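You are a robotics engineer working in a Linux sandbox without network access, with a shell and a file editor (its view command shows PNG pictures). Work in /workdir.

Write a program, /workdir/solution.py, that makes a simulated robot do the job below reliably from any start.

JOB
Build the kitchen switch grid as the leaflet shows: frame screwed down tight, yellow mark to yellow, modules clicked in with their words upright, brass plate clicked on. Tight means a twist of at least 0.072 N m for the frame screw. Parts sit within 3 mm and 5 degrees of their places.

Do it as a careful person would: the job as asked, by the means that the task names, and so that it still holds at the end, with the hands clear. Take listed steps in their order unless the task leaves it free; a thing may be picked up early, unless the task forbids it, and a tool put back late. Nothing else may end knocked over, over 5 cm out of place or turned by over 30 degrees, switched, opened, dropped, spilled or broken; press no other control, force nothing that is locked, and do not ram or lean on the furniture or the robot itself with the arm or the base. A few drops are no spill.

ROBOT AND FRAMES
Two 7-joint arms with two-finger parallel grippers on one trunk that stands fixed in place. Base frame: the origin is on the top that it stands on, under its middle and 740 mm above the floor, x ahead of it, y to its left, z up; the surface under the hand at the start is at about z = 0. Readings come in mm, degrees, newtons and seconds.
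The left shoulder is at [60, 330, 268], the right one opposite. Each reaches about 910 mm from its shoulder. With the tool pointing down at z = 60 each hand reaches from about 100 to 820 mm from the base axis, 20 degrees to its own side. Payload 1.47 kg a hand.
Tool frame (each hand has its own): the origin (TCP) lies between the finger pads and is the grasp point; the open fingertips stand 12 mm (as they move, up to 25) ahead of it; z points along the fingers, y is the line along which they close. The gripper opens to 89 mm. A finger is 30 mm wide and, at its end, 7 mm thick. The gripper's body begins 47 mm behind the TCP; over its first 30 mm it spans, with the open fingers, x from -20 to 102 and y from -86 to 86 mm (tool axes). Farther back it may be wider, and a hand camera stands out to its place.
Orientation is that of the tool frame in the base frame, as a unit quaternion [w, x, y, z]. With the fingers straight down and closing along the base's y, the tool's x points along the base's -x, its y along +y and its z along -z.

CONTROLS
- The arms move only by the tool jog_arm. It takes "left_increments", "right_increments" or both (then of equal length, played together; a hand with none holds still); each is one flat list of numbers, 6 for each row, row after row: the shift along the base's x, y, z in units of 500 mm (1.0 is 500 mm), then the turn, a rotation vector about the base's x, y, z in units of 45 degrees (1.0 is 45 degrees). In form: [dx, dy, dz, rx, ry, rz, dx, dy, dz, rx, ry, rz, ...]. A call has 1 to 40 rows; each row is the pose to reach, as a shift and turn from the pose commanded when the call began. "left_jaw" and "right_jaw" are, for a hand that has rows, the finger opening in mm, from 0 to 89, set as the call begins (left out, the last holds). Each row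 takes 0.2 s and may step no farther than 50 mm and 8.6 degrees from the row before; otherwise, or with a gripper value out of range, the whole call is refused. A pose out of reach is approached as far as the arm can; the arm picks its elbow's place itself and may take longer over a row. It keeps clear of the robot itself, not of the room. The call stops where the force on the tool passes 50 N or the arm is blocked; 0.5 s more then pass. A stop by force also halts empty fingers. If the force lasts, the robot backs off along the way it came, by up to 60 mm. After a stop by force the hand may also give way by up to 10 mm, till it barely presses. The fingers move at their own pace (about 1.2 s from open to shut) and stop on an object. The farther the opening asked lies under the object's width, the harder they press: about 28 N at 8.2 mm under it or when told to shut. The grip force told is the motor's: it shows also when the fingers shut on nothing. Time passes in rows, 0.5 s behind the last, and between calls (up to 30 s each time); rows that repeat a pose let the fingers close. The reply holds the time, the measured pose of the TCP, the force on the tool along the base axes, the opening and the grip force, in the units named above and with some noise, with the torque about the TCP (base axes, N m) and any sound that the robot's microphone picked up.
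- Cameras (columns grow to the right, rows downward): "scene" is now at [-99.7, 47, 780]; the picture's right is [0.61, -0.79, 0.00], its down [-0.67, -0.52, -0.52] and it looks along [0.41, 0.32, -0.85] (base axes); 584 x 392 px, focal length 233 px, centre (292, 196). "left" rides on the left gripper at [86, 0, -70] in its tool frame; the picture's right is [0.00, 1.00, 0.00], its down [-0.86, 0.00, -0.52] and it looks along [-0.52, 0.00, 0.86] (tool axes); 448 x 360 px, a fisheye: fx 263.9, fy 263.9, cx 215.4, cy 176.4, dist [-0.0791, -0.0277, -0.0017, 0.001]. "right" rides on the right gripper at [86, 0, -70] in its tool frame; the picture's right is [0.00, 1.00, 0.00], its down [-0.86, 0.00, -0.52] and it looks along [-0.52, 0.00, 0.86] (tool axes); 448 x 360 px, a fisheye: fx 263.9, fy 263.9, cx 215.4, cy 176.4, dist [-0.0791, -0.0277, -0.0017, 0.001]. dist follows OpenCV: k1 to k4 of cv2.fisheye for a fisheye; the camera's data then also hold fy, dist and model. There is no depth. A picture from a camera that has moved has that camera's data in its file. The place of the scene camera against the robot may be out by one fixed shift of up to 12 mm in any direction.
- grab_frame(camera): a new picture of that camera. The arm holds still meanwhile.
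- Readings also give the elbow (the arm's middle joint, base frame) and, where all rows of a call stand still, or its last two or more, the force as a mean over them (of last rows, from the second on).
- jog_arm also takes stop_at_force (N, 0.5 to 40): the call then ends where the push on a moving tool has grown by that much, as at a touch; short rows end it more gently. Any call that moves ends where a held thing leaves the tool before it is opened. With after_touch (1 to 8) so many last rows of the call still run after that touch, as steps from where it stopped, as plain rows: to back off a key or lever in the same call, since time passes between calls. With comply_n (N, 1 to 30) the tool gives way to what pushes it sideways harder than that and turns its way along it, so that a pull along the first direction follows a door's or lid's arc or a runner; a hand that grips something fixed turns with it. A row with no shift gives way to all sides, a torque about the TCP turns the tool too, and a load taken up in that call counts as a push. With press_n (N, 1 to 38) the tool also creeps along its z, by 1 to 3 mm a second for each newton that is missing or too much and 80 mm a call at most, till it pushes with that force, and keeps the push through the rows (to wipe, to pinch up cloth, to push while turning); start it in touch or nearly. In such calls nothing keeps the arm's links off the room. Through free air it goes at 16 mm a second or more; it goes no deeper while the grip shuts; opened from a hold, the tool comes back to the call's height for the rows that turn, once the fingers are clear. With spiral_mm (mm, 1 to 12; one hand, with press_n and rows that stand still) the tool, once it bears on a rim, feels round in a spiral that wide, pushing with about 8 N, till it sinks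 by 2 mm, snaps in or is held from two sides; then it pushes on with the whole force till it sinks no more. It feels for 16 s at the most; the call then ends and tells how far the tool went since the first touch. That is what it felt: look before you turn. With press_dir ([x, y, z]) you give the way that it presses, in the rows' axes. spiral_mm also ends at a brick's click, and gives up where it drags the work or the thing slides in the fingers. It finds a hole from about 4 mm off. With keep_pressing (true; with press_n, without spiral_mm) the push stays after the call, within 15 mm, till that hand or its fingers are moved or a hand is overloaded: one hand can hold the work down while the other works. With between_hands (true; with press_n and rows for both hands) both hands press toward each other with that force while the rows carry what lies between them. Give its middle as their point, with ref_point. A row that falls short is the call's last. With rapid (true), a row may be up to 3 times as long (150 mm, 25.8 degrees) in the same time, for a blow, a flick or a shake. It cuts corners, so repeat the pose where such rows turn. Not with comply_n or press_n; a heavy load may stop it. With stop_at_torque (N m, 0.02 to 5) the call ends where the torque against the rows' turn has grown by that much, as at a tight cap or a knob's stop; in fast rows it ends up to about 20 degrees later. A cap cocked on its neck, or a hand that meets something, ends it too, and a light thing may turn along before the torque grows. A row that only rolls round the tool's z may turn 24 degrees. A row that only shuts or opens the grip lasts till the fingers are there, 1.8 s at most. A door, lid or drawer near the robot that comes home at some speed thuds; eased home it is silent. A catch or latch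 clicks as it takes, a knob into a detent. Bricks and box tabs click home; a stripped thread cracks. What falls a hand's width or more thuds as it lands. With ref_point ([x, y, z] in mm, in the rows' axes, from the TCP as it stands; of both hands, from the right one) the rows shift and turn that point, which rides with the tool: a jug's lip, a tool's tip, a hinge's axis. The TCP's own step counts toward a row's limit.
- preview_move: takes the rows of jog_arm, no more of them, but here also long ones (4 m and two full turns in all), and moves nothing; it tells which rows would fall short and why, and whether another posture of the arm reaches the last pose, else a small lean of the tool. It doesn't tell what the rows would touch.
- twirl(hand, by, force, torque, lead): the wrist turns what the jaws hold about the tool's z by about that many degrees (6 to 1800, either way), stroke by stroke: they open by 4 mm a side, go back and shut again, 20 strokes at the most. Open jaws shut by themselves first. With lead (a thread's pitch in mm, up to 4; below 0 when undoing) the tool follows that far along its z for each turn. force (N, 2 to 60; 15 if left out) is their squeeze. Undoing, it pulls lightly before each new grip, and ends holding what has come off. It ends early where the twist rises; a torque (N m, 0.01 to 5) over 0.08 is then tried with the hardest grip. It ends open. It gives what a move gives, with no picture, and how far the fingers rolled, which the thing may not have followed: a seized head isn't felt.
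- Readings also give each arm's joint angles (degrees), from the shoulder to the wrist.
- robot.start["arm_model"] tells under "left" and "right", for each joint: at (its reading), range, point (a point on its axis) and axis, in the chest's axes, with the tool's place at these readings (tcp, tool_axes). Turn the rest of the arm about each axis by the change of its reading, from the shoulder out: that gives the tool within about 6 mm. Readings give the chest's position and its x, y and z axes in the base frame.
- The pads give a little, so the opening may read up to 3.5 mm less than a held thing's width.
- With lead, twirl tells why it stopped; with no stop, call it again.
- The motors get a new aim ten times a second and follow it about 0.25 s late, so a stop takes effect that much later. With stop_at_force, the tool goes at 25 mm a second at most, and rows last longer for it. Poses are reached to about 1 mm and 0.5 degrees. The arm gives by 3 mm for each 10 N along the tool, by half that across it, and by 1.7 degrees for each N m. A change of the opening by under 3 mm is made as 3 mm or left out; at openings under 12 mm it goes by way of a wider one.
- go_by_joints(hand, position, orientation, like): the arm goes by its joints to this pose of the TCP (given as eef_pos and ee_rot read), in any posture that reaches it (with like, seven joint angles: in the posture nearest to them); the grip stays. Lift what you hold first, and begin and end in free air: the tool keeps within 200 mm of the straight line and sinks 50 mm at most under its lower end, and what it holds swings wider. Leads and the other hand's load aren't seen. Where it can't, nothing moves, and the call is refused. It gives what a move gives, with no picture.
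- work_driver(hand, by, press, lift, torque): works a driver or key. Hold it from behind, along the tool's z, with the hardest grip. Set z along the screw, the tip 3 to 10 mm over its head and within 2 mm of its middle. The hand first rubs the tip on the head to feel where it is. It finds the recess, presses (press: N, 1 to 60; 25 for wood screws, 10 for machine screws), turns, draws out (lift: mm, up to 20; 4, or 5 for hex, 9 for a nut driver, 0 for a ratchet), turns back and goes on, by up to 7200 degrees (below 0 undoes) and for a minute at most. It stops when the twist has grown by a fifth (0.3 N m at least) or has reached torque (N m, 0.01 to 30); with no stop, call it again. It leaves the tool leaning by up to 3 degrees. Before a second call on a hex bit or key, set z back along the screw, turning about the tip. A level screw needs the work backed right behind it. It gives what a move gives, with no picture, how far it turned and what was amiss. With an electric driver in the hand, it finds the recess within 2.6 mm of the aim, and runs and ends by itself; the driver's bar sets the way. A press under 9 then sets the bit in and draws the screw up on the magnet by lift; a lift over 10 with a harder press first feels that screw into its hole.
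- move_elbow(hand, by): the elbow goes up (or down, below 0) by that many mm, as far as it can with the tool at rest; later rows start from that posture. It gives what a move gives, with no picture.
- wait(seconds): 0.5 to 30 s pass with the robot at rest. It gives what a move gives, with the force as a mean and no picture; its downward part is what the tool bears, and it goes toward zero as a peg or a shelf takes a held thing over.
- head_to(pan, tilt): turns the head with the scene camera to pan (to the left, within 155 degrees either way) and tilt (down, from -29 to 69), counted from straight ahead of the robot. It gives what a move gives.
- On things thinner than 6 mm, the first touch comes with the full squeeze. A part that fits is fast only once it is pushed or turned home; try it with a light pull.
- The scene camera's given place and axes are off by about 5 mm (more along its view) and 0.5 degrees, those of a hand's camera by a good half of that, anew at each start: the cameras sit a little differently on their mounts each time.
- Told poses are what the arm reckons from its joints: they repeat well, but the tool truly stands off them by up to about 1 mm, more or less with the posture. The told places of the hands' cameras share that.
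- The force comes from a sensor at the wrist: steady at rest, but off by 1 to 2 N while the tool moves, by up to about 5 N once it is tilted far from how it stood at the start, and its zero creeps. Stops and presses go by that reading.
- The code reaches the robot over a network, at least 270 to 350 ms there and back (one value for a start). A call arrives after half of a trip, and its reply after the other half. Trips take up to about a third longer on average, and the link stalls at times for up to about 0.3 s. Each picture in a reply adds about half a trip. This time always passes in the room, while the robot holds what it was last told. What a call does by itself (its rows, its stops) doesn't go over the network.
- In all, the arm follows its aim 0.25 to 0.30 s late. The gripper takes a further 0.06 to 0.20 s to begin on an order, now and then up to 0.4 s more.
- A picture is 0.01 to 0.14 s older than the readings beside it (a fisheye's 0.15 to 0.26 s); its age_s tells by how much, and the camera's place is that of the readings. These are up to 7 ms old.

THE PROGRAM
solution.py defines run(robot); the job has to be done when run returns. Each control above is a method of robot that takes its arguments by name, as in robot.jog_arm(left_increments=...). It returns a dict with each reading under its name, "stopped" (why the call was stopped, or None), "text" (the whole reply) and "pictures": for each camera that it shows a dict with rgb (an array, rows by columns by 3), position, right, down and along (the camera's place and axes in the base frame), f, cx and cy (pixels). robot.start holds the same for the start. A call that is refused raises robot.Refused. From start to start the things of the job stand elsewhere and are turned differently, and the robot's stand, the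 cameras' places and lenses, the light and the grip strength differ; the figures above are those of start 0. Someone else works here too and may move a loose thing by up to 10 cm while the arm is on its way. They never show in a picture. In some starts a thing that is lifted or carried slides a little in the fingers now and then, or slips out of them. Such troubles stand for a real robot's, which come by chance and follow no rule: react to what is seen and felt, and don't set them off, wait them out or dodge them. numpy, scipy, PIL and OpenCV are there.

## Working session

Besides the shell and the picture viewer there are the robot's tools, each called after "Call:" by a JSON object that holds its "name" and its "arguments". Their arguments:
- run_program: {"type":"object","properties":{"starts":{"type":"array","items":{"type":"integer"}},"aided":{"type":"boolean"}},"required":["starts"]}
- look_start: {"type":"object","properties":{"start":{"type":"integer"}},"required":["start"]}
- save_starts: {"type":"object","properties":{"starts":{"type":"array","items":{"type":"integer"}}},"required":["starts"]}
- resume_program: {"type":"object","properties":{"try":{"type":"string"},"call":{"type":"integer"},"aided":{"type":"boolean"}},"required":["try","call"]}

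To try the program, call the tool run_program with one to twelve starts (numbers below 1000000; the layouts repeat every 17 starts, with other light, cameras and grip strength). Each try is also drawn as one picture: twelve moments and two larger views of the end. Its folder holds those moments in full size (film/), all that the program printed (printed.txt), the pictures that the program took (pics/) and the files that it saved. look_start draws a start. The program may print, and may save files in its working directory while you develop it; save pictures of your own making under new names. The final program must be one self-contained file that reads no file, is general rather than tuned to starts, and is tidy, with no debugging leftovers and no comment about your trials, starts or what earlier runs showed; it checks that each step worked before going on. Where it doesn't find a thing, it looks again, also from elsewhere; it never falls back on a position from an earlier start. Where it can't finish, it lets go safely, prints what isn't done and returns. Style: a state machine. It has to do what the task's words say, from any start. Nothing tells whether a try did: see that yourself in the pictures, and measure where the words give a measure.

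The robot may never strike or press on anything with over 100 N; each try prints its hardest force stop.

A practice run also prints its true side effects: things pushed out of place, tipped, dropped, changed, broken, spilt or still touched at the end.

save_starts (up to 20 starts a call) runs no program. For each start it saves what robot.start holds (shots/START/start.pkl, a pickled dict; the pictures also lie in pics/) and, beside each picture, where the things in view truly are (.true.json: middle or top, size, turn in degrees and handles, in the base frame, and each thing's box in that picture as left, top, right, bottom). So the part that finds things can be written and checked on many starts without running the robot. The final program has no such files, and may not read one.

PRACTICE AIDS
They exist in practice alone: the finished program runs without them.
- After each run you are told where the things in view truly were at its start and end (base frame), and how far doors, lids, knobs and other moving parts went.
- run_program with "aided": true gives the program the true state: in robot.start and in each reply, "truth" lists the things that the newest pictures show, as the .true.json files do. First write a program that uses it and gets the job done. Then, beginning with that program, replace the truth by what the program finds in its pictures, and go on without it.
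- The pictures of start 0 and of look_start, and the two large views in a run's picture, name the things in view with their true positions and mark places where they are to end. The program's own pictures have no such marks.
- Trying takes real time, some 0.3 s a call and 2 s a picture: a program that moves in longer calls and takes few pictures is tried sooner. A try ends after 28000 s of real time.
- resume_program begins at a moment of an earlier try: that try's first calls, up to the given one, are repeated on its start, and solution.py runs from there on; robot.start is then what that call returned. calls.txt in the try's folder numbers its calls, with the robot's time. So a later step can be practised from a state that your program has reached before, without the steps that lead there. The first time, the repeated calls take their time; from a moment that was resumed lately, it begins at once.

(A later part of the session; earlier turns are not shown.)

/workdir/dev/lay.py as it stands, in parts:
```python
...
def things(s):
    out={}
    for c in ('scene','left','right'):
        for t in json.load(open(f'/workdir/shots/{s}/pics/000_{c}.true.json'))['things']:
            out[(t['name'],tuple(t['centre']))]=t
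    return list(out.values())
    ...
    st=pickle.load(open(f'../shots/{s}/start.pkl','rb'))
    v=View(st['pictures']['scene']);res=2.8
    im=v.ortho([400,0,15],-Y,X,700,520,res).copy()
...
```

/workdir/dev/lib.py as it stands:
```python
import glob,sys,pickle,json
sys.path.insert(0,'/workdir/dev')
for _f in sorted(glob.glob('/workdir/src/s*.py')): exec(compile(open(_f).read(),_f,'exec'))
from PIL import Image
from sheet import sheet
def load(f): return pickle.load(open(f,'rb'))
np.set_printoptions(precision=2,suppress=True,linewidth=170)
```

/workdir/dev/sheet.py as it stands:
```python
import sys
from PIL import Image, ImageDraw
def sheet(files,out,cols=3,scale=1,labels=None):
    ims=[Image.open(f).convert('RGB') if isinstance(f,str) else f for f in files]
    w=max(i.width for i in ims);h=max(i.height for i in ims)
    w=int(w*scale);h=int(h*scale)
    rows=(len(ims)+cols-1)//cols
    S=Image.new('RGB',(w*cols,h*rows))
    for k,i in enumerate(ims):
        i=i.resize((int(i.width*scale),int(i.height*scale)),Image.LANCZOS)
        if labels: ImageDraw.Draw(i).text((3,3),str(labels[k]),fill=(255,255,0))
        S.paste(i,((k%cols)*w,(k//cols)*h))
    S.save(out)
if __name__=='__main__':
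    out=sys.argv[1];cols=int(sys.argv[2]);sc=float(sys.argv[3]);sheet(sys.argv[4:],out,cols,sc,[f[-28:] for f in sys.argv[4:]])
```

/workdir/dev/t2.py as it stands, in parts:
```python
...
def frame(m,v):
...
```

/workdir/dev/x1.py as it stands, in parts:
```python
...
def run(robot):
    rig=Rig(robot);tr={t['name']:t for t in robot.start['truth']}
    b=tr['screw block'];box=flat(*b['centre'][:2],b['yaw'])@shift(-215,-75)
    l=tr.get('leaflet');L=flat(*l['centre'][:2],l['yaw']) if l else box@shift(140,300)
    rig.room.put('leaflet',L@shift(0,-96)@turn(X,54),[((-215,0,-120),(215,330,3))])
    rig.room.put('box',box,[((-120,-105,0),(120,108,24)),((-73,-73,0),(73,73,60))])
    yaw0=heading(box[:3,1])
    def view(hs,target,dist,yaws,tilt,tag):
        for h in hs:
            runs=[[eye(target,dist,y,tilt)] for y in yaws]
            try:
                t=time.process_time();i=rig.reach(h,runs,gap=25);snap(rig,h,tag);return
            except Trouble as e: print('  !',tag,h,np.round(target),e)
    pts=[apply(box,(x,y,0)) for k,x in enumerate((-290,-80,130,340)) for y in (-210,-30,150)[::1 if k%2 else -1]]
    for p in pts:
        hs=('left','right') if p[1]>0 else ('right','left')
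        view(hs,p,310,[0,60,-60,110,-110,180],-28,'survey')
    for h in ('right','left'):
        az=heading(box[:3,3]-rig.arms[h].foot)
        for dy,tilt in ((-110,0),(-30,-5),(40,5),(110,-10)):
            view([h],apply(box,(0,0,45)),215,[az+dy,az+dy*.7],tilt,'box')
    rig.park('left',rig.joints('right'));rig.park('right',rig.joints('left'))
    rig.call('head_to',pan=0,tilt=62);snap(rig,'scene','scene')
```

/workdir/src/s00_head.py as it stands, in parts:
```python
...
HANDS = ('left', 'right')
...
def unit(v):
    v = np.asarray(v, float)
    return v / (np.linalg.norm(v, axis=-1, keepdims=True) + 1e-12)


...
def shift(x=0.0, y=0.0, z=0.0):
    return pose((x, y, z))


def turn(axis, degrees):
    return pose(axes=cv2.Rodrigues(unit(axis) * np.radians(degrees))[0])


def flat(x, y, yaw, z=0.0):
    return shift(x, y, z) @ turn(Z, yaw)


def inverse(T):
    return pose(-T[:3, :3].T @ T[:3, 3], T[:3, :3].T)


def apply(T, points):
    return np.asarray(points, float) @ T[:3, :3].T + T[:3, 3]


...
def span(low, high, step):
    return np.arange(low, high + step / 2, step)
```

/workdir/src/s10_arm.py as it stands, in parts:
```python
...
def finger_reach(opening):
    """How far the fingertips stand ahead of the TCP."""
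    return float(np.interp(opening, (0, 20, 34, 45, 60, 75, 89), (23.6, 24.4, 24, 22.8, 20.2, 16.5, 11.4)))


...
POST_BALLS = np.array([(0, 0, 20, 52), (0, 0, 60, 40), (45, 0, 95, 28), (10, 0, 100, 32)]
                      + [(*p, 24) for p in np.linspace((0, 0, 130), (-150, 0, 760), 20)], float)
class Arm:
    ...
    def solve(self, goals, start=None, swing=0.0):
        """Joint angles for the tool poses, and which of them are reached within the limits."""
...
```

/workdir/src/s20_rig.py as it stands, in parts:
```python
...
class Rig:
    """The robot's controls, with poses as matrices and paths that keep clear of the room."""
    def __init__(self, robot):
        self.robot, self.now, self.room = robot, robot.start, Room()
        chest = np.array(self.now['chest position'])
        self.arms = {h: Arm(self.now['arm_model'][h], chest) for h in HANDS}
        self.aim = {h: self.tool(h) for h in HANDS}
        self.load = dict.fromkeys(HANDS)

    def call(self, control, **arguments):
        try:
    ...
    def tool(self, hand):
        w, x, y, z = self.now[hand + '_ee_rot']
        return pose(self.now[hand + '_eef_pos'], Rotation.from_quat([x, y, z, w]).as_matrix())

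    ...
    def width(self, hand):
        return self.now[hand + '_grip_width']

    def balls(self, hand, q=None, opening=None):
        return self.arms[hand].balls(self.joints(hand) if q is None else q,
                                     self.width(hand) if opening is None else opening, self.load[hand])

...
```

View /workdir/dev/a.png

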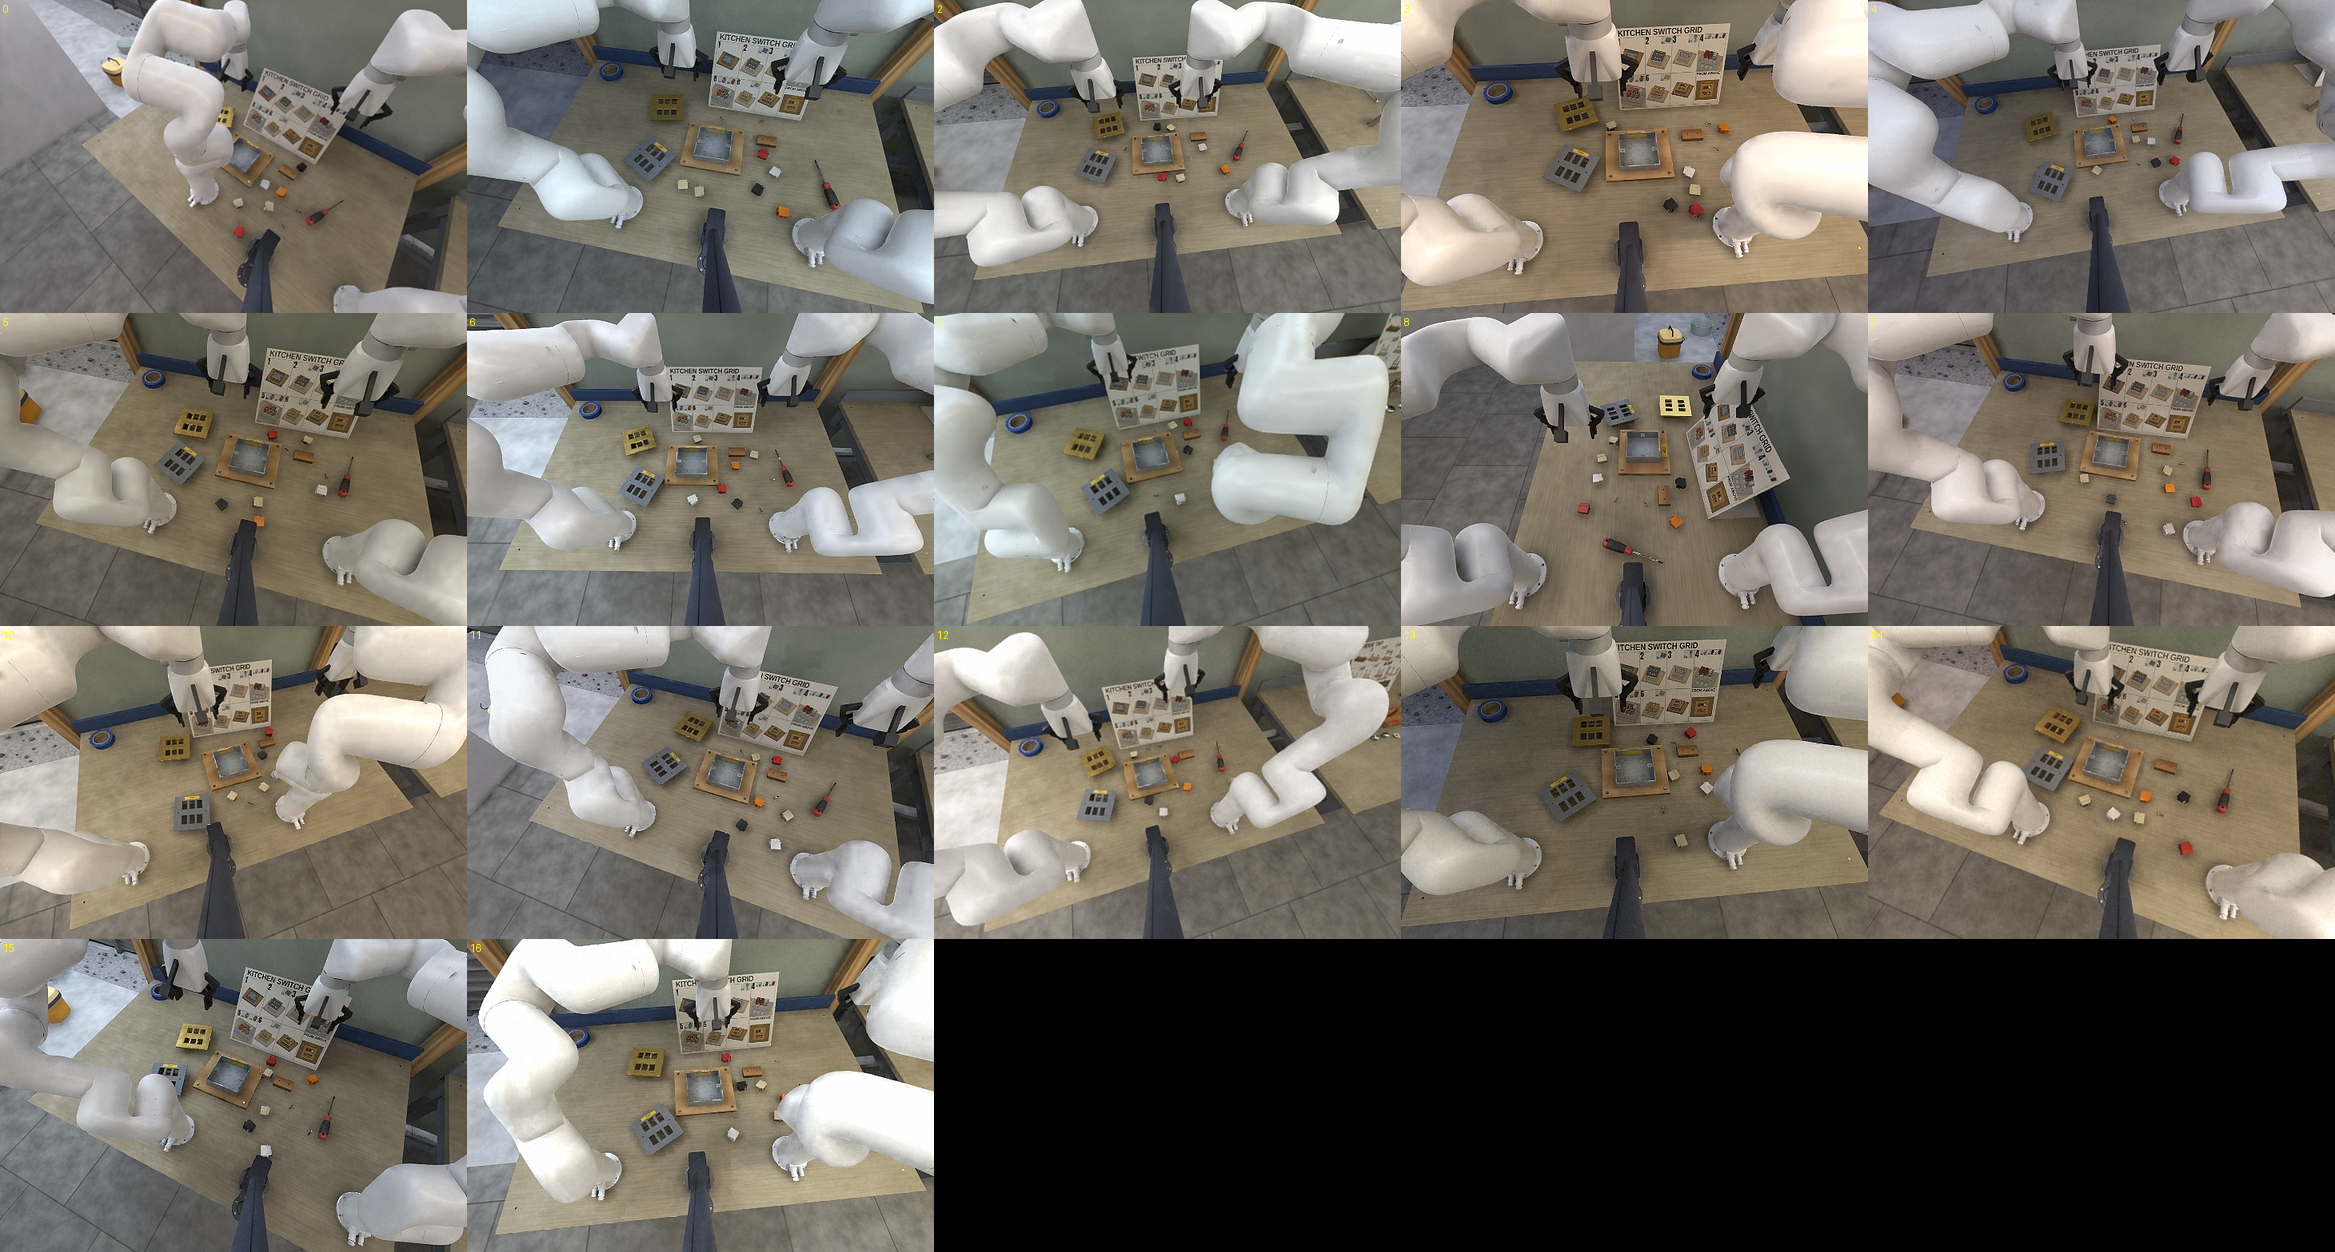

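```bash
cd /workdir && cat > src/s30_sight.py <<'E'


# ---------------------------------------------------------------- pictures and edge models

CAMERA = pose((86, 0, -70), np.transpose([(0, 1, 0), (-0.8557, 0, -0.5175), (-0.5175, 0, 0.8557)]))
EDGE = 0.035       # step in log brightness per pixel that counts as half an edge


def sample(image, uv):
    spots = np.asarray(uv, np.float32).reshape(-1, 1, 2)
    values = [cv2.remap(image, spots[i:i + 30000], None, cv2.INTER_LINEAR, borderMode=cv2.BORDER_REPLICATE)
              for i in range(0, len(spots), 30000)]
    return np.concatenate(values or [np.zeros((0, image.shape[2]))]).reshape(*uv.shape[:-1], image.shape[2])


def blur(image, sigma):
    return cv2.GaussianBlur(image, (0, 0), sigma)


def edge_field(tone, step=EDGE):
    """Per pixel: how surely an edge runs there, times the cosine and sine of twice its direction."""
    gx, gy = cv2.Sobel(tone, -1, 1, 0, scale=1 / 8), cv2.Sobel(tone, -1, 0, 1, scale=1 / 8)
    xx, yy, xy = (gx * gx).mean(2), (gy * gy).mean(2), (gx * gy).mean(2)
    return np.dstack([yy - xx, -2 * xy]) / (xx + yy + step ** 2)[..., None]


def doubled(directions):
    u, v = np.moveaxis(unit(directions), -1, 0)
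    return np.stack([u * u - v * v, 2 * u * v], -1)


def through_box(points, eye, low, high):
    """Where the lines from the points (0) to the eye (1) enter and leave a box."""
    way = eye - points + 1e-9
    a, b = (low - points) / way, (high - points) / way
    return np.maximum(np.minimum(a, b).max(-1), 0), np.minimum(np.maximum(a, b).min(-1), 1)


class View:
    """One picture with its lens, its camera's pose and the parts of the robot that hide things in it."""

    def __init__(self, rig, camera, picture):
        axes = Rotation.from_matrix(np.transpose([picture[k] for k in ('right', 'down', 'along')]))
        self.camera, self.mounts, self.told = camera, rig.mounts, pose(picture['position'], axes.as_matrix())
        self.focal = np.array([picture['f'], picture.get('fy', picture['f'])])
        self.centre, self.dist = np.array([picture['cx'], picture['cy']]), picture.get('dist')
        rgb = picture['rgb'].astype(np.float32)
        self.tone = np.log(blur(rgb, 0.7) + 0.12 * np.median(rgb) + 1)
        self.field = edge_field(self.tone)
        self.window = np.ones((*rgb.shape[:2], 1), np.float32)
        if camera in HANDS:
            v, u = np.indices(rgb.shape[:2])
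            self.window[(v > 312) | (np.hypot(u - 224, v - 180) > 226)] = 0
        self.window[[0, 1, -2, -1]] = self.window[:, [0, 1, -2, -1]] = 0
        balls, self.fingers = [POST_BALLS], []
        for hand in HANDS:
            centres, radii, link = rig.balls(hand)
            bulky = (link < 8) & (radii > 6) & (np.linalg.norm(centres[0] - self.eye, axis=1) > radii + 22)
            balls.append(np.c_[centres[0], radii][bulky])
            half, tip = rig.width(hand) / 2, finger_reach(rig.width(hand))
            for side in (0, 180):
                self.fingers.append((inverse(rig.tool(hand) @ turn(Z, side)),
                                     (-16, half - 0.3, tip - 55), (16, half + 11, tip + 0.7)))
        self.balls = np.concatenate(balls)

    @property
    def pose(self):
        return self.told @ self.mounts[self.camera]

    @property
    def eye(self):
        return self.pose[:3, 3]

    def project(self, points):
        p = apply(inverse(self.pose), points)
        if self.dist is None:
            return p[..., :2] / np.maximum(p[..., 2:], 1) * self.focal + self.centre
        off = np.hypot(p[..., :1], p[..., 1:2]) + 1e-9
        angle = np.minimum(np.arctan2(off, p[..., 2:]), 1.25)
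        bent = angle * np.polyval([*self.dist[::-1], 1], angle * angle)
        return p[..., :2] * bent / off * self.focal + self.centre

    def sees(self, points, room=None):
        """Which of the points are in the picture with nothing of the robot or the room before them."""
        seen = sample(self.window, self.project(points))[:, 0] > 0.99
        points, eye = points[seen], self.eye
        rays, centres = unit(points - eye), self.balls[:, :3] - eye
        depth = rays @ centres.T
        free = ~((depth > 0) & ((centres ** 2).sum(1) - depth ** 2 < self.balls[:, 3] ** 2)
                 & (depth - self.balls[:, 3] < np.linalg.norm(points - eye, axis=1)[:, None])).any(1)
        boxes = [(inverse(T), -half, half) for parts in room.boxes.values() for T, half in parts] if room else []
        for T, low, high in self.fingers + boxes:
            enter, leave = through_box(apply(T, points), apply(T, eye), low, high)
            free &= enter >= leave
        seen[seen] = free
        return seen

    def edge_points(self, points, tangents, reach):
        """The picture's edge nearest to each projected point: place, normal and strength."""
        uv = self.project(points)
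        along = unit(self.project(points + 0.5 * tangents) - uv)
        normal = along[:, ::-1] * (-1, 1)
        offsets = span(-reach - 1, reach + 1, 0.25)
        profile = sample(self.tone, uv[:, None, None] + offsets[:, None, None] * normal[:, None, None]
                         + np.array([[-1], [0], [1]]) * along[:, None, None]).mean(2)
        slope = np.sqrt(((profile[:, 4:] - profile[:, :-4]) ** 2).mean(2))
        before, at, after = slope[:, :-2], slope[:, 1:-1], slope[:, 2:]
        merit = np.where((at >= before) & (at >= after), np.sqrt(at), 0) * np.exp(-(offsets[3:-3] / reach) ** 2)
        best = np.arange(len(uv)), merit.argmax(1)
        fine = (before - after)[best] / np.minimum((before - 2 * at + after)[best], -1e-6) / 8
        found = uv + normal * (offsets[3:-3][best[1]] + np.clip(fine, -0.2, 0.2))[:, None]
        return found, normal, at[best] * (merit[best] > 0)


def slab(x, y, z0, z1):
    return (-x, -y, z0), (x, y, z1)


def outline(x0, x1, y0, y1, z):
    corners = [(x0, y0, z), (x1, y0, z), (x1, y1, z), (x0, y1, z)]
    return list(zip(corners, corners[1:] + corners[:1]))


def box_lines(boxes):
    lines = []
    for (x0, y0, z0), (x1, y1, z1) in boxes:
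        bottom, top = outline(x0, x1, y0, y1, z0), outline(x0, x1, y0, y1, z1)
        lines += bottom + top + [(a[0], b[0]) for a, b in zip(bottom, top)]
    return lines


class Shape:
    """A thing's edges in its own frame: lines, level rings (x, y, z, radius) and rods (z0, z1, radius)."""

    def __init__(self, step, lines=(), rings=(), rods=(), solids=()):
        self.step, self.rods, self.solids = step, rods, solids
        pieces = [self.stroke(a, b) for a, b in lines]
        for x, y, z, radius in rings:
            a = np.linspace(0, 2 * np.pi, max(8, int(6.3 * radius / step)), endpoint=False)
            c, s = np.cos(a), np.sin(a)
            pieces.append(np.c_[x + radius * c, y + radius * s, z + 0 * a, -s, c, 0 * a])
        self.marks = np.concatenate(pieces)

    def stroke(self, a, b):
        way = np.subtract(b, a, dtype=float)
        count = round(np.linalg.norm(way) / self.step)
        return np.c_[a + np.outer((np.arange(count) + 0.5) / max(count, 1), way), np.tile(unit(way), (count, 1))]

    def edges(self, view, T):
        """Points and tangents, in the thing's frame, of the edges that the view shows at this pose."""
        eye = apply(inverse(T), view.eye)
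        side = unit(np.cross(Z, eye))
        marks = np.concatenate([self.marks] + [self.stroke(s * r * side + z0 * Z, s * r * side + z1 * Z)
                                               for z0, z1, r in self.rods for s in (-1, 1)])
        points, way = marks[:, :3], eye - marks[:, :3]
        seen = np.linalg.norm(np.cross(unit(way), marks[:, 3:]), axis=1) > 0.35
        for low, high in self.solids:
            enter, leave = through_box(points, eye, np.add(low, 0.2), np.subtract(high, 0.2))
            seen &= enter >= leave
        for z0, z1, radius in self.rods:
            enter, leave = through_box(points, eye, (-999, -999, z0 + 0.2), (999, 999, z1 - 0.2))
            nearest = np.clip(-(points * way)[:, :2].sum(1) / ((way[:, :2] ** 2).sum(1) + 1e-9), enter, leave)
            seen &= (enter >= leave) | (np.hypot(*(points + nearest[:, None] * way)[:, :2].T) > 0.9 * radius)
        seen[seen] = view.sees(apply(T, points[seen]))
        return points[seen], marks[seen, 3:]


def likeness(shape, views, T, offsets=((0, 0, 0),), fields=None):
    """How well the pictures show the shape's edges (1: all of them) at the pose plus each offset."""
    total, count = np.zeros(len(offsets)), 0.15 * len(shape.marks)
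    for view, field in zip(views, fields or [view.field for view in views]):
        points, tangents = shape.edges(view, T)
        points, tangents = apply(T, points), tangents @ T[:3, :3].T
        wanted = doubled(view.project(points + tangents) - view.project(points))
        total += (sample(field, view.project(points + np.asarray(offsets)[:, None])) * wanted).sum((1, 2))
        count += len(points)
    return total / count


def nudge(twist):
    return pose(twist[:3], cv2.Rodrigues(np.radians(twist[3:]))[0])


def fit(shape, views, T, freedom, reaches=(3, 2, 1.5), mounts=None):
    """Refine a pose by the pictures' edges.

    The rows of freedom are the likely errors, as shifts and turns in the thing's own frame.
    Given mounts, the errors of the hand cameras' places are found as well.
    """
    freedom = np.array(freedom, float)
    cameras = sorted({view.camera for view in views}) if mounts else []
    x = np.zeros(len(freedom) + 6 * len(cameras))
    before = {camera: mounts[camera] for camera in cameras}

    def placed(x):
        for camera, twist in zip(cameras, x[len(freedom):].reshape(-1, 6)):
            mounts[camera] = before[camera] @ nudge(twist * (3, 3, 3, 0.4, 0.4, 0.4))
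        return T @ nudge(x[:len(freedom)] @ freedom)

    def misses(x):
        now = placed(x)
        return np.concatenate([((view.project(apply(now, points)) - found) * normal).sum(1) * weight
                               for view, points, found, normal, weight in seen] + [0.5 * x])

    for reach in reaches:
        now, seen = placed(x), []
        for view in views:
            points, tangents = shape.edges(view, now)
            if len(points):
                found, normal, strength = view.edge_points(apply(now, points), tangents @ now[:3, :3].T, reach)
                seen.append((view, points, found, normal, strength / (strength + EDGE)))
        x = least_squares(misses, x, loss='cauchy', f_scale=max(0.4, reach / 5), xtol=1e-3, ftol=1e-4).x
    return placed(x)


def search(shape, views, poses, radius, step, freedom, keep=4):
    """Try each pose at all level offsets within the radius, refine the best; gives (likeness, pose)."""
    offsets = np.array([(x, y, 0) for x in span(-radius, radius, step) for y in span(-radius, radius, step)])
    pixels = [step * view.focal[0] / np.linalg.norm(poses[0][:3, 3] - view.eye) for view in views]
    fields = [blur(view.field, 0.2 + size / 2) for view, size in zip(views, pixels)]
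    scores = np.array([likeness(shape, views, T, offsets, fields) for T in poses])
    results = []
    for i in np.argsort(-scores.max(1))[:keep]:
        T = fit(shape, views, pose(offsets[scores[i].argmax()]) @ poses[i], freedom, (1.5 + max(pixels), 2, 1.5))
        results.append((likeness(shape, views, T)[0], T))
    return max(results, key=lambda result: result[0])
E
python3 - <<'E'
import re
p='/workdir/src/s20_rig.py';s=open(p).read()
s=s.replace("""        self.load = dict.fromkeys(HANDS)
""","""        self.load = dict.fromkeys(HANDS)
        self.mounts = {camera: np.eye(4) for camera in (*HANDS, 'scene')}
""")
open(p,'w').write(s)
E
cat > dev/data.py <<'E'
from lib import *
import lay,time
class R:
    Refused=Exception
    def __init__(s,st): s.start=st
def rig_of(s):
    st=load(f'/workdir/shots/{s}/start.pkl');return Rig(R(st)),st
def view_of(rig,f):
    d=load(f);rig.now=d['read'];v=View(rig,d['cam'],d);v.rgb=d['rgb'];v.truth=d.get('truth');v.f=f;v.tool={h:rig.tool(h) for h in HANDS};v.w={h:rig.width(h) for h in HANDS};return v
def start_views(rig,st):
    rig.now=st;out=[]
    for c in ('scene','left','right'):
        v=View(rig,c,st['pictures'][c]);v.rgb=st['pictures'][c]['rgb'];out.append(v)
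    return out
def views(rig,s,tag): return [view_of(rig,f) for f in sorted(glob.glob(f'/workdir/sv/{s}/*{tag}.pkl'))]
_T={}
def truth(s):
    if s not in _T:
        out={(t['name'],tuple(t['centre'])):t for t in lay.things(s)}
        for f in glob.glob(f'/workdir/sv/{s}/*survey.pkl'):
            for t in load(f)['truth']: out[(t['name'],tuple(t['centre']))]=t
        _T[s]=list(out.values())
    return _T[s]
def tt(s,name): return [t for t in truth(s) if name in t['name']]
def tpose(t): return flat(*t['centre'][:2],t['yaw'])
def tbox(s): return tpose(tt(s,'screw block')[0])@shift(-215,-75)
def draw(v,items,sc=3,crop=None,col=(0,255,0)):
    im=cv2.resize(v.rgb,None,fx=sc,fy=sc,interpolation=cv2.INTER_CUBIC);U=[]
    for sh,T in items:
        u=v.project(apply(T,sh.edges(v,T)[0]));U.append(u)
        for p in u: cv2.circle(im,tuple(np.int32((p+.5)*sc*16-8)),14,col,-1,cv2.LINE_AA,4)
    if crop is not None:
        c=v.project(items[0][1][:3,3]);im=cv2.getRectSubPix(im,(int(2*crop*sc),)*2,tuple(map(float,(c+.5)*sc)))
    im=Image.fromarray(im);return im.rotate(180) if v.camera!='scene' else im
def ortho(v,T,hw,hh,res):
    u=span(-hw,hw,res);w=span(-hh,hh,res)[::-1]
    P=np.stack([*np.meshgrid(u,w),np.zeros((len(w),len(u)))],-1)
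    uv=v.project(apply(T,P)).astype(np.float32);return cv2.remap(v.rgb,uv[...,0],uv[...,1],cv2.INTER_CUBIC)
def err(A,B):
    D=inverse(B)@A;return np.r_[D[:3,3],np.degrees(Rotation.from_matrix(D[:3,:3]).as_rotvec())]
E
cat > dev/c1.py <<'E'
from data import *
# geometry of the box by a joint fit over many starts
def mk(m):
    L=outline(-m['ax'],m['ax'],-m['ay'],m['ay'],m['z'])+outline(-m['ix'],m['ix'],-m['iy'],m['iy'],m['z'])+outline(m['x0'],m['x1'],m['y0'],m['y1'],18)
    return Shape(10,L,[(s*56,0,50,2) for s in(-1,1)],solids=[slab(m['ax'],m['ay'],18,50)])
m=dict(ax=68.5,ay=68.5,ix=66,iy=66,z=58,x0=-120,x1=120,y0=-105,y1=105);BOX=mk(m)
acc={18:[],50:[],58:[]}
for s in range(17):
    rig,st=rig_of(s);V=views(rig,s,'box');B=tbox(s);t=time.time()
    T=fit(BOX,V,B,np.diag([5,5,2,0,0,2])[[0,1,2,5]],(9,6,4,2.5,1.5),rig.mounts)
    print(s,err(T,B)[[0,1,2,5]],err(rig.mounts['left'],np.eye(4)),err(rig.mounts['right'],np.eye(4)),likeness(BOX,V,T).round(2),round(time.time()-t,1))
    for z in acc:
        for v in V: acc[z].append(ortho(v,T@shift(z=z),130,115,.3).astype(np.uint8))
sheet([Image.fromarray(np.median(acc[z],0).astype(np.uint8)) for z in acc],'a.png',3)
E
cd dev && python3 c1.py
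```

```text
0 [0.41 1.61 0.7  5.03] [-10.9   -1.44  -0.24  -0.45   3.13  -4.14] [-9.48 -0.21  0.72 -0.24  2.2  -4.47] [0.57] 0.3
1 [-0.17  0.98  7.95  0.15] [ 1.98  8.75 -7.82  0.17  0.1   0.41] [-1.03  0.95 -5.54 -1.17  0.83  0.09] [0.56] 0.3
2 [-0.51  1.74  7.33 -2.32] [  5.63   5.62 -15.81   0.23  -1.16   2.48] [ 2.36 -0.39 -6.11 -0.77 -0.21  2.6 ] [0.6] 0.3
3 [ 0.21  0.32 -0.2   0.8 ] [-1.34  0.64  1.15  0.13  0.35 -0.56] [ 0.89 -2.75 -5.95 -0.27  0.79 -0.31] [0.64] 0.4
4 [-1.04  2.15  4.38 -2.16] [ 6.56 10.24 -8.15  2.67 -1.71  1.6 ] [ 3.15  0.03 -7.67 -0.03 -0.5   2.16] [0.57] 0.3
5 [ 0.7   0.99  3.48 -8.95] [19.56  4.37 -1.42 -0.21 -4.36  7.8 ] [16.47 -4.5  -3.24 -1.44 -3.21  8.35] [0.61] 0.3
6 [ 1.16  1.18  0.57 -0.23] [-0.46  0.53 -6.96 -0.04 -0.34  0.25] [-0.66 -2.19  0.63 -0.5   0.05  0.11] [0.56] 0.3
7 [ 0.53  0.89 -3.18 -0.49] [-0.15 -3.46  3.19 -0.23 -0.27  0.48] [-1.09 -1.32 -2.25 -0.6   0.42  0.26] [0.62] 0.3
8 [ 0.15  0.91  3.13 -8.39] [10.04 -2.2  -4.03 -0.67 -2.83  7.8 ] [17.28  2.79 -1.37 -0.05 -4.64  7.19] [0.61] 0.3
9 [0.52 2.63 6.28 0.28] [ 0.92  4.55 -3.74 -0.    0.21 -0.24] [-2.48  2.07 -5.69 -0.71  0.4  -0.22] [0.61] 0.3
10 [ 0.21  1.53 -3.63 -3.27] [ 9.52 -1.52  4.46 -0.48 -2.19  3.19] [  3.16 -12.21   0.37  -2.71  -1.38   3.11] [0.53] 0.3
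11 [ 0.8   0.54 -1.77 -2.25] [ 2.79 -2.38 -3.64 -0.05 -0.91  1.84] [ 0.49 -5.3   0.87 -0.8  -0.41  2.21] [0.64] 0.3
12 [ 1.12  0.5   0.23 -0.34] [ 0.88  2.08 -5.39 -0.03 -0.17  0.25] [ 0.35 -1.78 -7.84 -0.16  0.15  0.04] [0.6] 0.3
13 [ 0.56  1.52 -0.67 -7.81] [14.18  0.7   0.17 -0.07 -3.71  6.93] [14.96  1.39  3.12 -0.67 -4.46  6.65] [0.58] 0.3
14 [-0.34  1.54  5.81 -2.52] [ 6.49  5.94 -9.01 -0.15 -1.34  2.24] [ 5.82 -1.53 -2.04 -1.13 -0.65  2.52] [0.58] 0.3
15 [ 0.25  1.5   1.27 -0.25] [ 0.6  -0.43 -6.66 -0.07 -0.04  0.19] [ 0.65 -1.7  -2.01 -0.23 -0.2  -0.07] [0.6] 0.3
16 [-0.15  0.39  3.36 -0.03] [-1.4   3.5  -3.35  0.15  0.05 -0.02] [ 0.18 -0.25 -1.46 -0.32  0.28  0.3 ] [0.66] 0.4
```

View /workdir/dev/a.png

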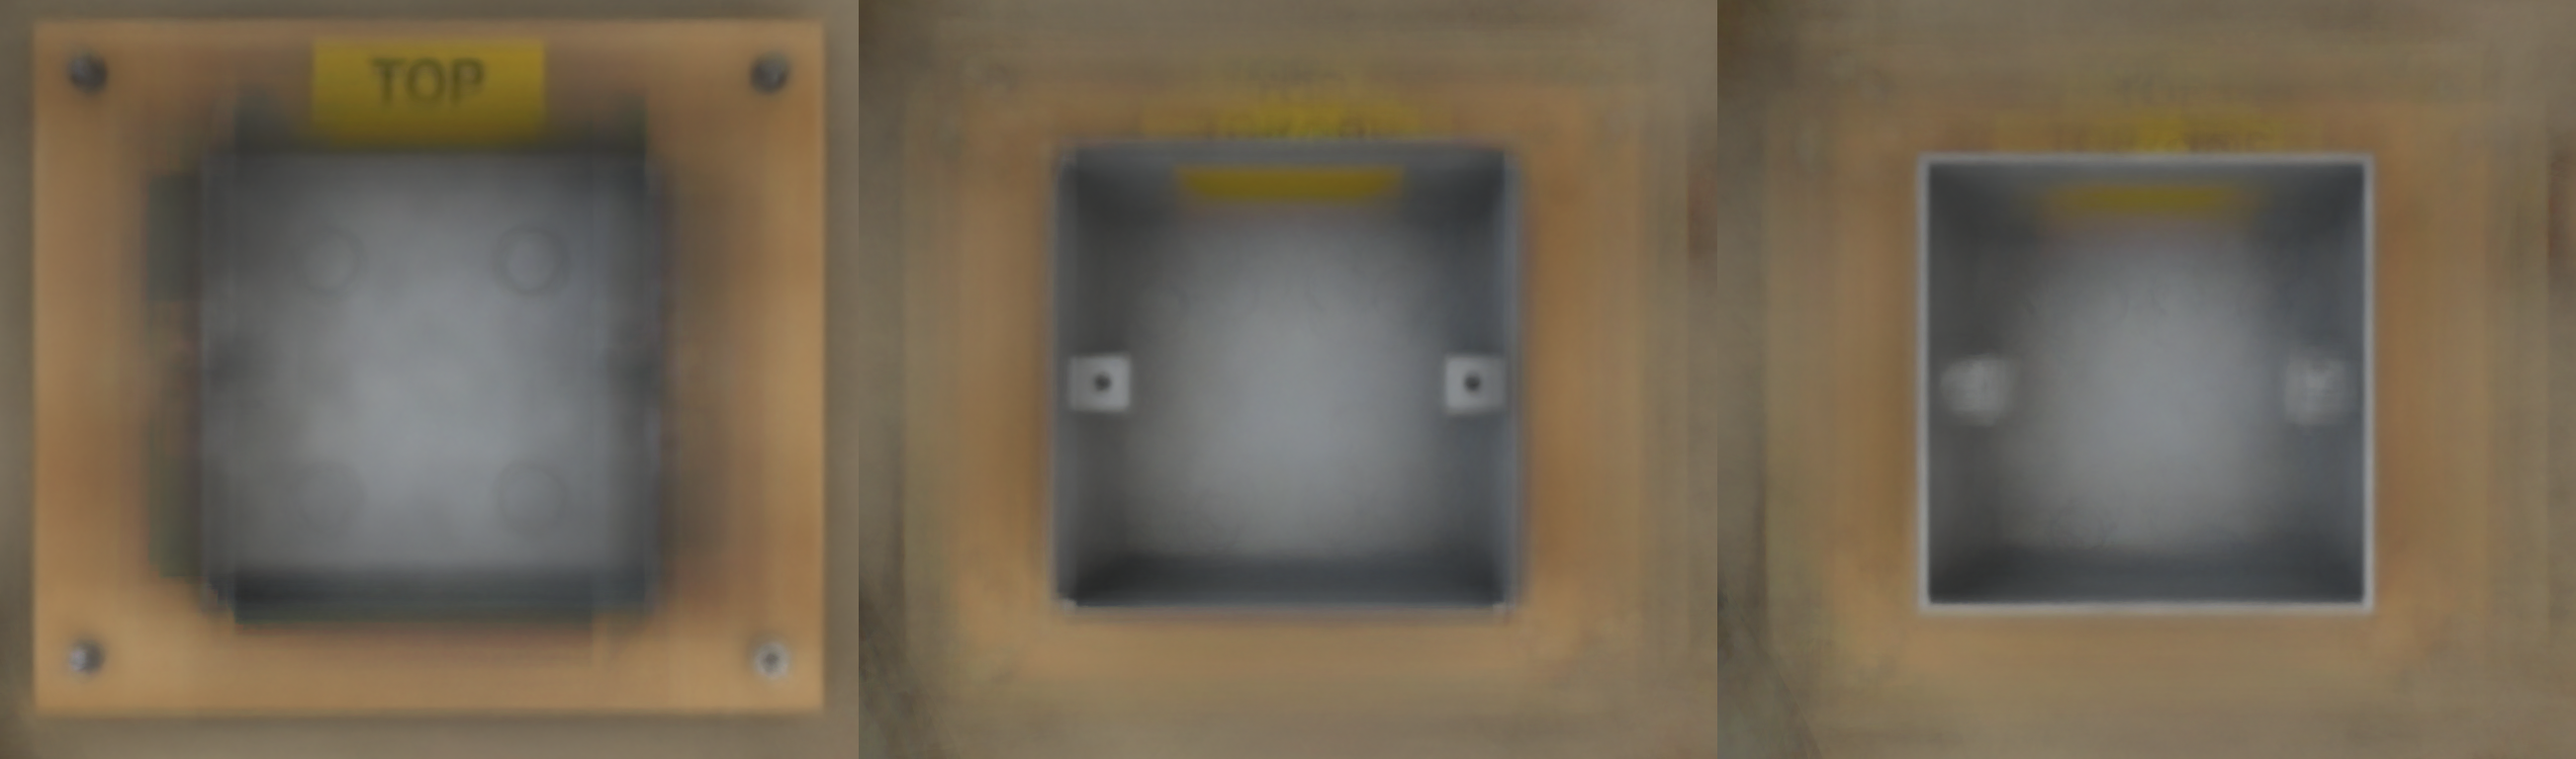

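```bash
cd /workdir && python3 - <<'E'
p='/workdir/src/s30_sight.py';s=open(p).read()
a=s.index("    def misses(x):");b=s.index("def search(")
s=s[:a]+'''    def misses(x):
        now = placed(x)
        return np.concatenate([((view.project(apply(now, points)) - found) * normal).sum(1)
                               for view, points, found, normal, _ in seen])

    for reach in reaches:
        now, seen = placed(x), []
        for view in views:
            points, tangents = shape.edges(view, now)
            if len(points):
                seen.append((view, points, *view.edge_points(apply(now, points), tangents @ now[:3, :3].T, reach)))
        if not seen:
            break
        strength = np.concatenate([entry[-1] for entry in seen])
        miss, start = misses(x), x
        slopes = np.transpose([misses(x + 0.01 * dx) - miss for dx in np.eye(len(x))]) / 0.01
        for scale in np.geomspace(reach, max(0.4, reach / 5), 6):
            weight = strength / (strength + EDGE) / (1 + ((miss + slopes @ (x - start)) / scale) ** 2)
            weighted = slopes.T * weight
            x = np.linalg.solve(weighted @ slopes + np.eye(len(x)), weighted @ (slopes @ start - miss))
    return placed(x)


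'''+s[b:]
open(p,'w').write(s)
E
sed -i '/^from scipy.optimize import least_squares/d' src/s00_head.py
cat > dev/c1.py <<'E'
from data import *
def mk(m):
    L=outline(-m['ax'],m['ax'],-m['ay'],m['ay'],m['z'])+outline(-m['ix'],m['ix'],-m['iy'],m['iy'],m['z'])+outline(m['x0'],m['x1'],m['y0'],m['y1'],18)+outline(-35,35,72,103,18.3)
    for s in(-1,1): L+=outline(s*48,s*66,-8,8,50)[::2]+[((s*48,-8,50),(s*48,8,50))]
    return Shape(8,L,[(s*56,0,50,2) for s in(-1,1)],solids=[slab(m['ax'],m['ay'],18,50)])
m=dict(ax=68.5,ay=68.5,ix=66,iy=66,z=58,x0=-120,x1=120,y0=-100,y1=110);BOX=mk(m)
acc={18:[],50:[],58:[]};M={}
for s in range(17):
    rig,st=rig_of(s);V=views(rig,s,'box')+views(rig,s,'survey');B=tbox(s);t=time.time()
    T=fit(BOX,V,B,np.diag([5,5,1,0,0,2])[[0,1,2,5]],(9,6,4,2.5,1.5,1.5),rig.mounts)
    print(s,err(T,B)[[0,1,2,5]],err(rig.mounts['left'],np.eye(4)),err(rig.mounts['right'],np.eye(4)),likeness(BOX,V,T).round(2),round(time.time()-t,1))
    M[s]=dict(rig.mounts)
    for z in acc:
        for v in V[:8]: acc[z].append(ortho(v,T@shift(z=z),130,115,.3).astype(np.uint8))
pickle.dump(M,open('mounts.pk','wb'))
sheet([Image.fromarray(np.median(acc[z],0).astype(np.uint8)) for z in acc],'a.png',3)
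E
cd dev && python3 c1.py
```

```text
0 [0.51 0.42 0.24 0.01] [-0.9  -0.71  0.29 -0.19  0.44  0.09] [ 2.32  1.31  0.55  0.36 -0.85 -0.36] [0.68] 0.4
1 [ 0.03 -0.17  0.31 -0.26] [ 3.06  5.56 -0.5   0.17 -0.16  0.67] [ 2.58  3.04  1.71  0.04 -0.02  0.16] [0.69] 0.3
2 [-0.44  0.09  0.41 -0.25] [ 1.85  2.14 -9.03  0.3  -0.08  0.62] [ 0.54 -2.46 -0.47 -0.34  0.01  0.32] [0.72] 0.3
3 [ 0.1  -0.05 -0.86 -0.24] [-0.34 -0.48  1.46 -0.06  0.06  0.32] [ 3.04 -2.78 -4.85 -0.15  0.24  0.54] [0.73] 0.3
4 [-1.16 -0.92  0.32 -0.14] [-1.51 -4.27 -3.86 -0.14  0.31  0.35] [ 0.98 -2.02 -3.27  0.17 -0.02  0.04] [0.69] 0.4
5 [ 0.67 -0.38 -1.21  0.17] [ 4.59  1.1   1.61 -0.2   0.01 -0.04] [ 2.74 -3.86 -0.1  -0.13  0.29 -0.13] [0.69] 0.3
6 [ 0.76  0.98  1.12 -0.18] [-0.96  1.71 -7.74  0.21 -0.22  0.16] [ 1.04 -2.35  2.59 -0.61 -0.47  0.01] [0.65] 0.3
7 [ 0.32 -0.54 -0.6  -0.23] [-0.3  -3.4   0.58 -0.3  -0.11  0.16] [ 0.27  0.56 -3.56 -0.46  0.16 -0.04] [0.67] 0.4
8 [-0.06  0.29  0.87 -0.17] [-0.18 -1.16 -1.63  0.29 -0.31 -0.13] [ 0.75  0.23 -0.46 -0.17 -0.17  0.3 ] [0.7] 0.3
9 [ 0.89 -0.04 -0.84  0.  ] [ 3.32  0.24  2.07 -0.47 -0.37 -0.15] [-1.65 -1.1  -0.03 -0.34  0.16 -0.04] [0.69] 0.3
10 [ 1.72  0.16  1.   -0.03] [ 3.87  1.87 -1.43  0.2  -0.13  0.39] [-3.93  0.2  -4.51 -0.09  0.07  0.11] [0.66] 0.4
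11 [ 0.66  0.41  0.58 -0.18] [-1.06  0.04 -6.17  0.31  0.08  0.06] [-0.49 -1.39 -0.54 -0.26  0.03  0.21] [0.72] 0.3
12 [ 0.57 -0.19  0.87 -0.16] [-0.23  1.74 -5.77 -0.1   0.14  0.14] [-0.37 -1.01 -5.71 -0.15  0.19  0.12] [0.71] 0.3
13 [ 0.93 -0.65 -1.22 -0.08] [-0.45 -1.16 -0.61 -0.15  0.21  0.07] [-3.16  2.37  2.84  0.   -0.06  0.12] [0.73] 0.4
14 [ 0.48  0.03  0.98 -0.2 ] [ 0.59  4.06 -3.11 -0.    0.15  0.07] [ 4.38 -3.25  0.52 -0.51 -0.39  0.19] [0.7] 0.4
15 [ 0.06 -0.83 -0.49  0.07] [-0.72 -0.49 -5.93 -0.03  0.12  0.05] [ 1.02 -0.23 -1.18  0.34 -0.15 -0.55] [0.66] 0.4
16 [-0.19  0.08  0.62 -0.08] [-1.5   1.63 -1.09  0.03  0.09 -0.05] [ 1.15 -1.47  1.83 -0.14  0.02  0.23] [0.76] 0.4
```

View /workdir/dev/a.png

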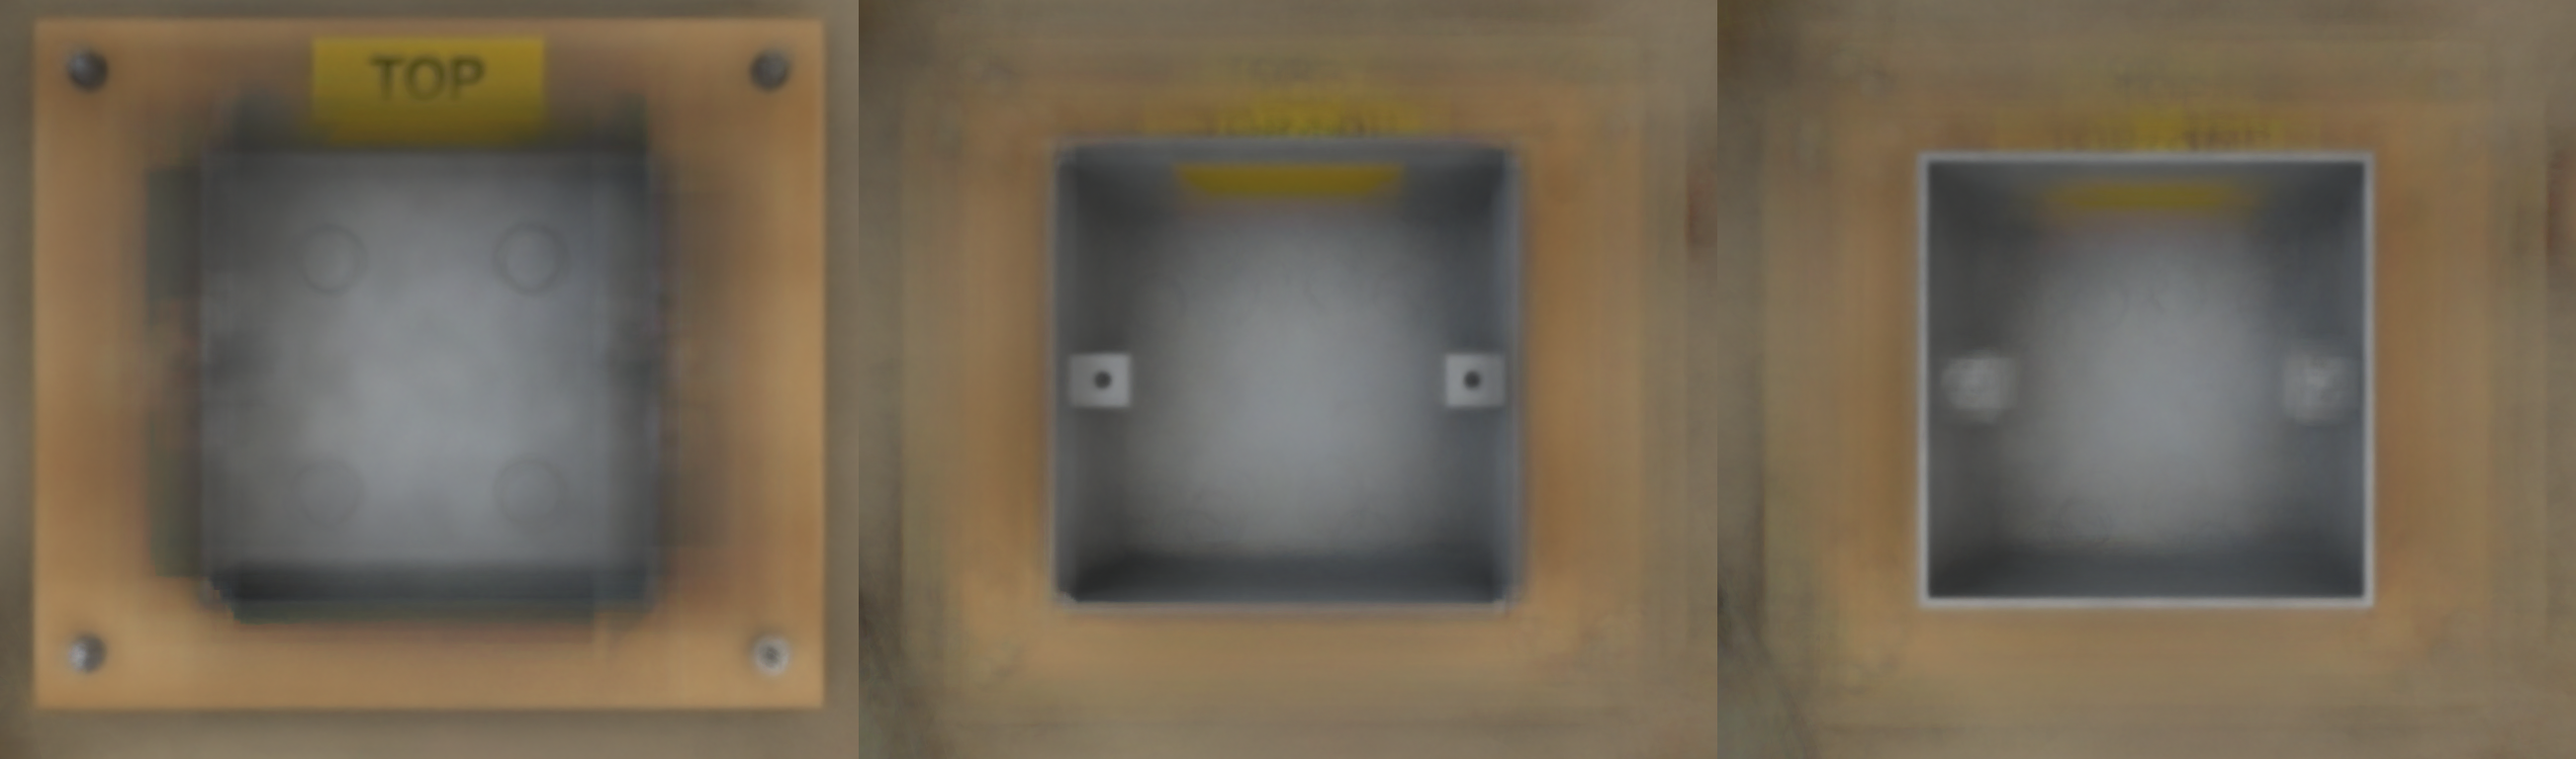

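```bash
cd /workdir/dev && cat > c2.py <<'E'
from data import *
M=load('mounts.pk');acc=[];acc2=[];raw=[]
for s in range(17):
    rig,st=rig_of(s);rig.mounts.update(M[s]);V=views(rig,s,'box')+views(rig,s,'survey')
    for h in HANDS:
        W=[v for v in V if v.camera==h]
        F=shift(15,0,0)@pose(axes=np.c_[Y,-Z,-X])
        acc.append(np.percentile([ortho(v,v.tool[h]@F@shift(0,8),70,32,.12) for v in W],70,0).astype(np.uint8))
        acc2.append(np.percentile([ortho(v,v.tool[h]@shift(0,44.4,-10)@pose(axes=np.c_[X,-Z,Y]),25,32,.12) for v in W],70,0).astype(np.uint8))
        if s==3: raw.append(np.percentile([v.rgb for v in W],70,0).astype(np.uint8))
g=lambda a:Image.fromarray((255*(np.asarray(a)/255)**.55).astype(np.uint8))
S=Image.new('RGB',(1700,1500))
S.paste(g(np.median(acc,0)),(0,0));S.paste(g(np.median(acc2,0)),(1200,0))
S.paste(g(np.mean([(a.astype(float).mean(2)>55)*255. for a in acc],0)).convert('RGB'),(0,540))
S.paste(g(raw[0]).rotate(180).crop((20,0,430,150)).resize((1230,450),Image.LANCZOS),(0,1070));S.save('a.png')
E
python3 c2.py
```

```text
(no output)
```

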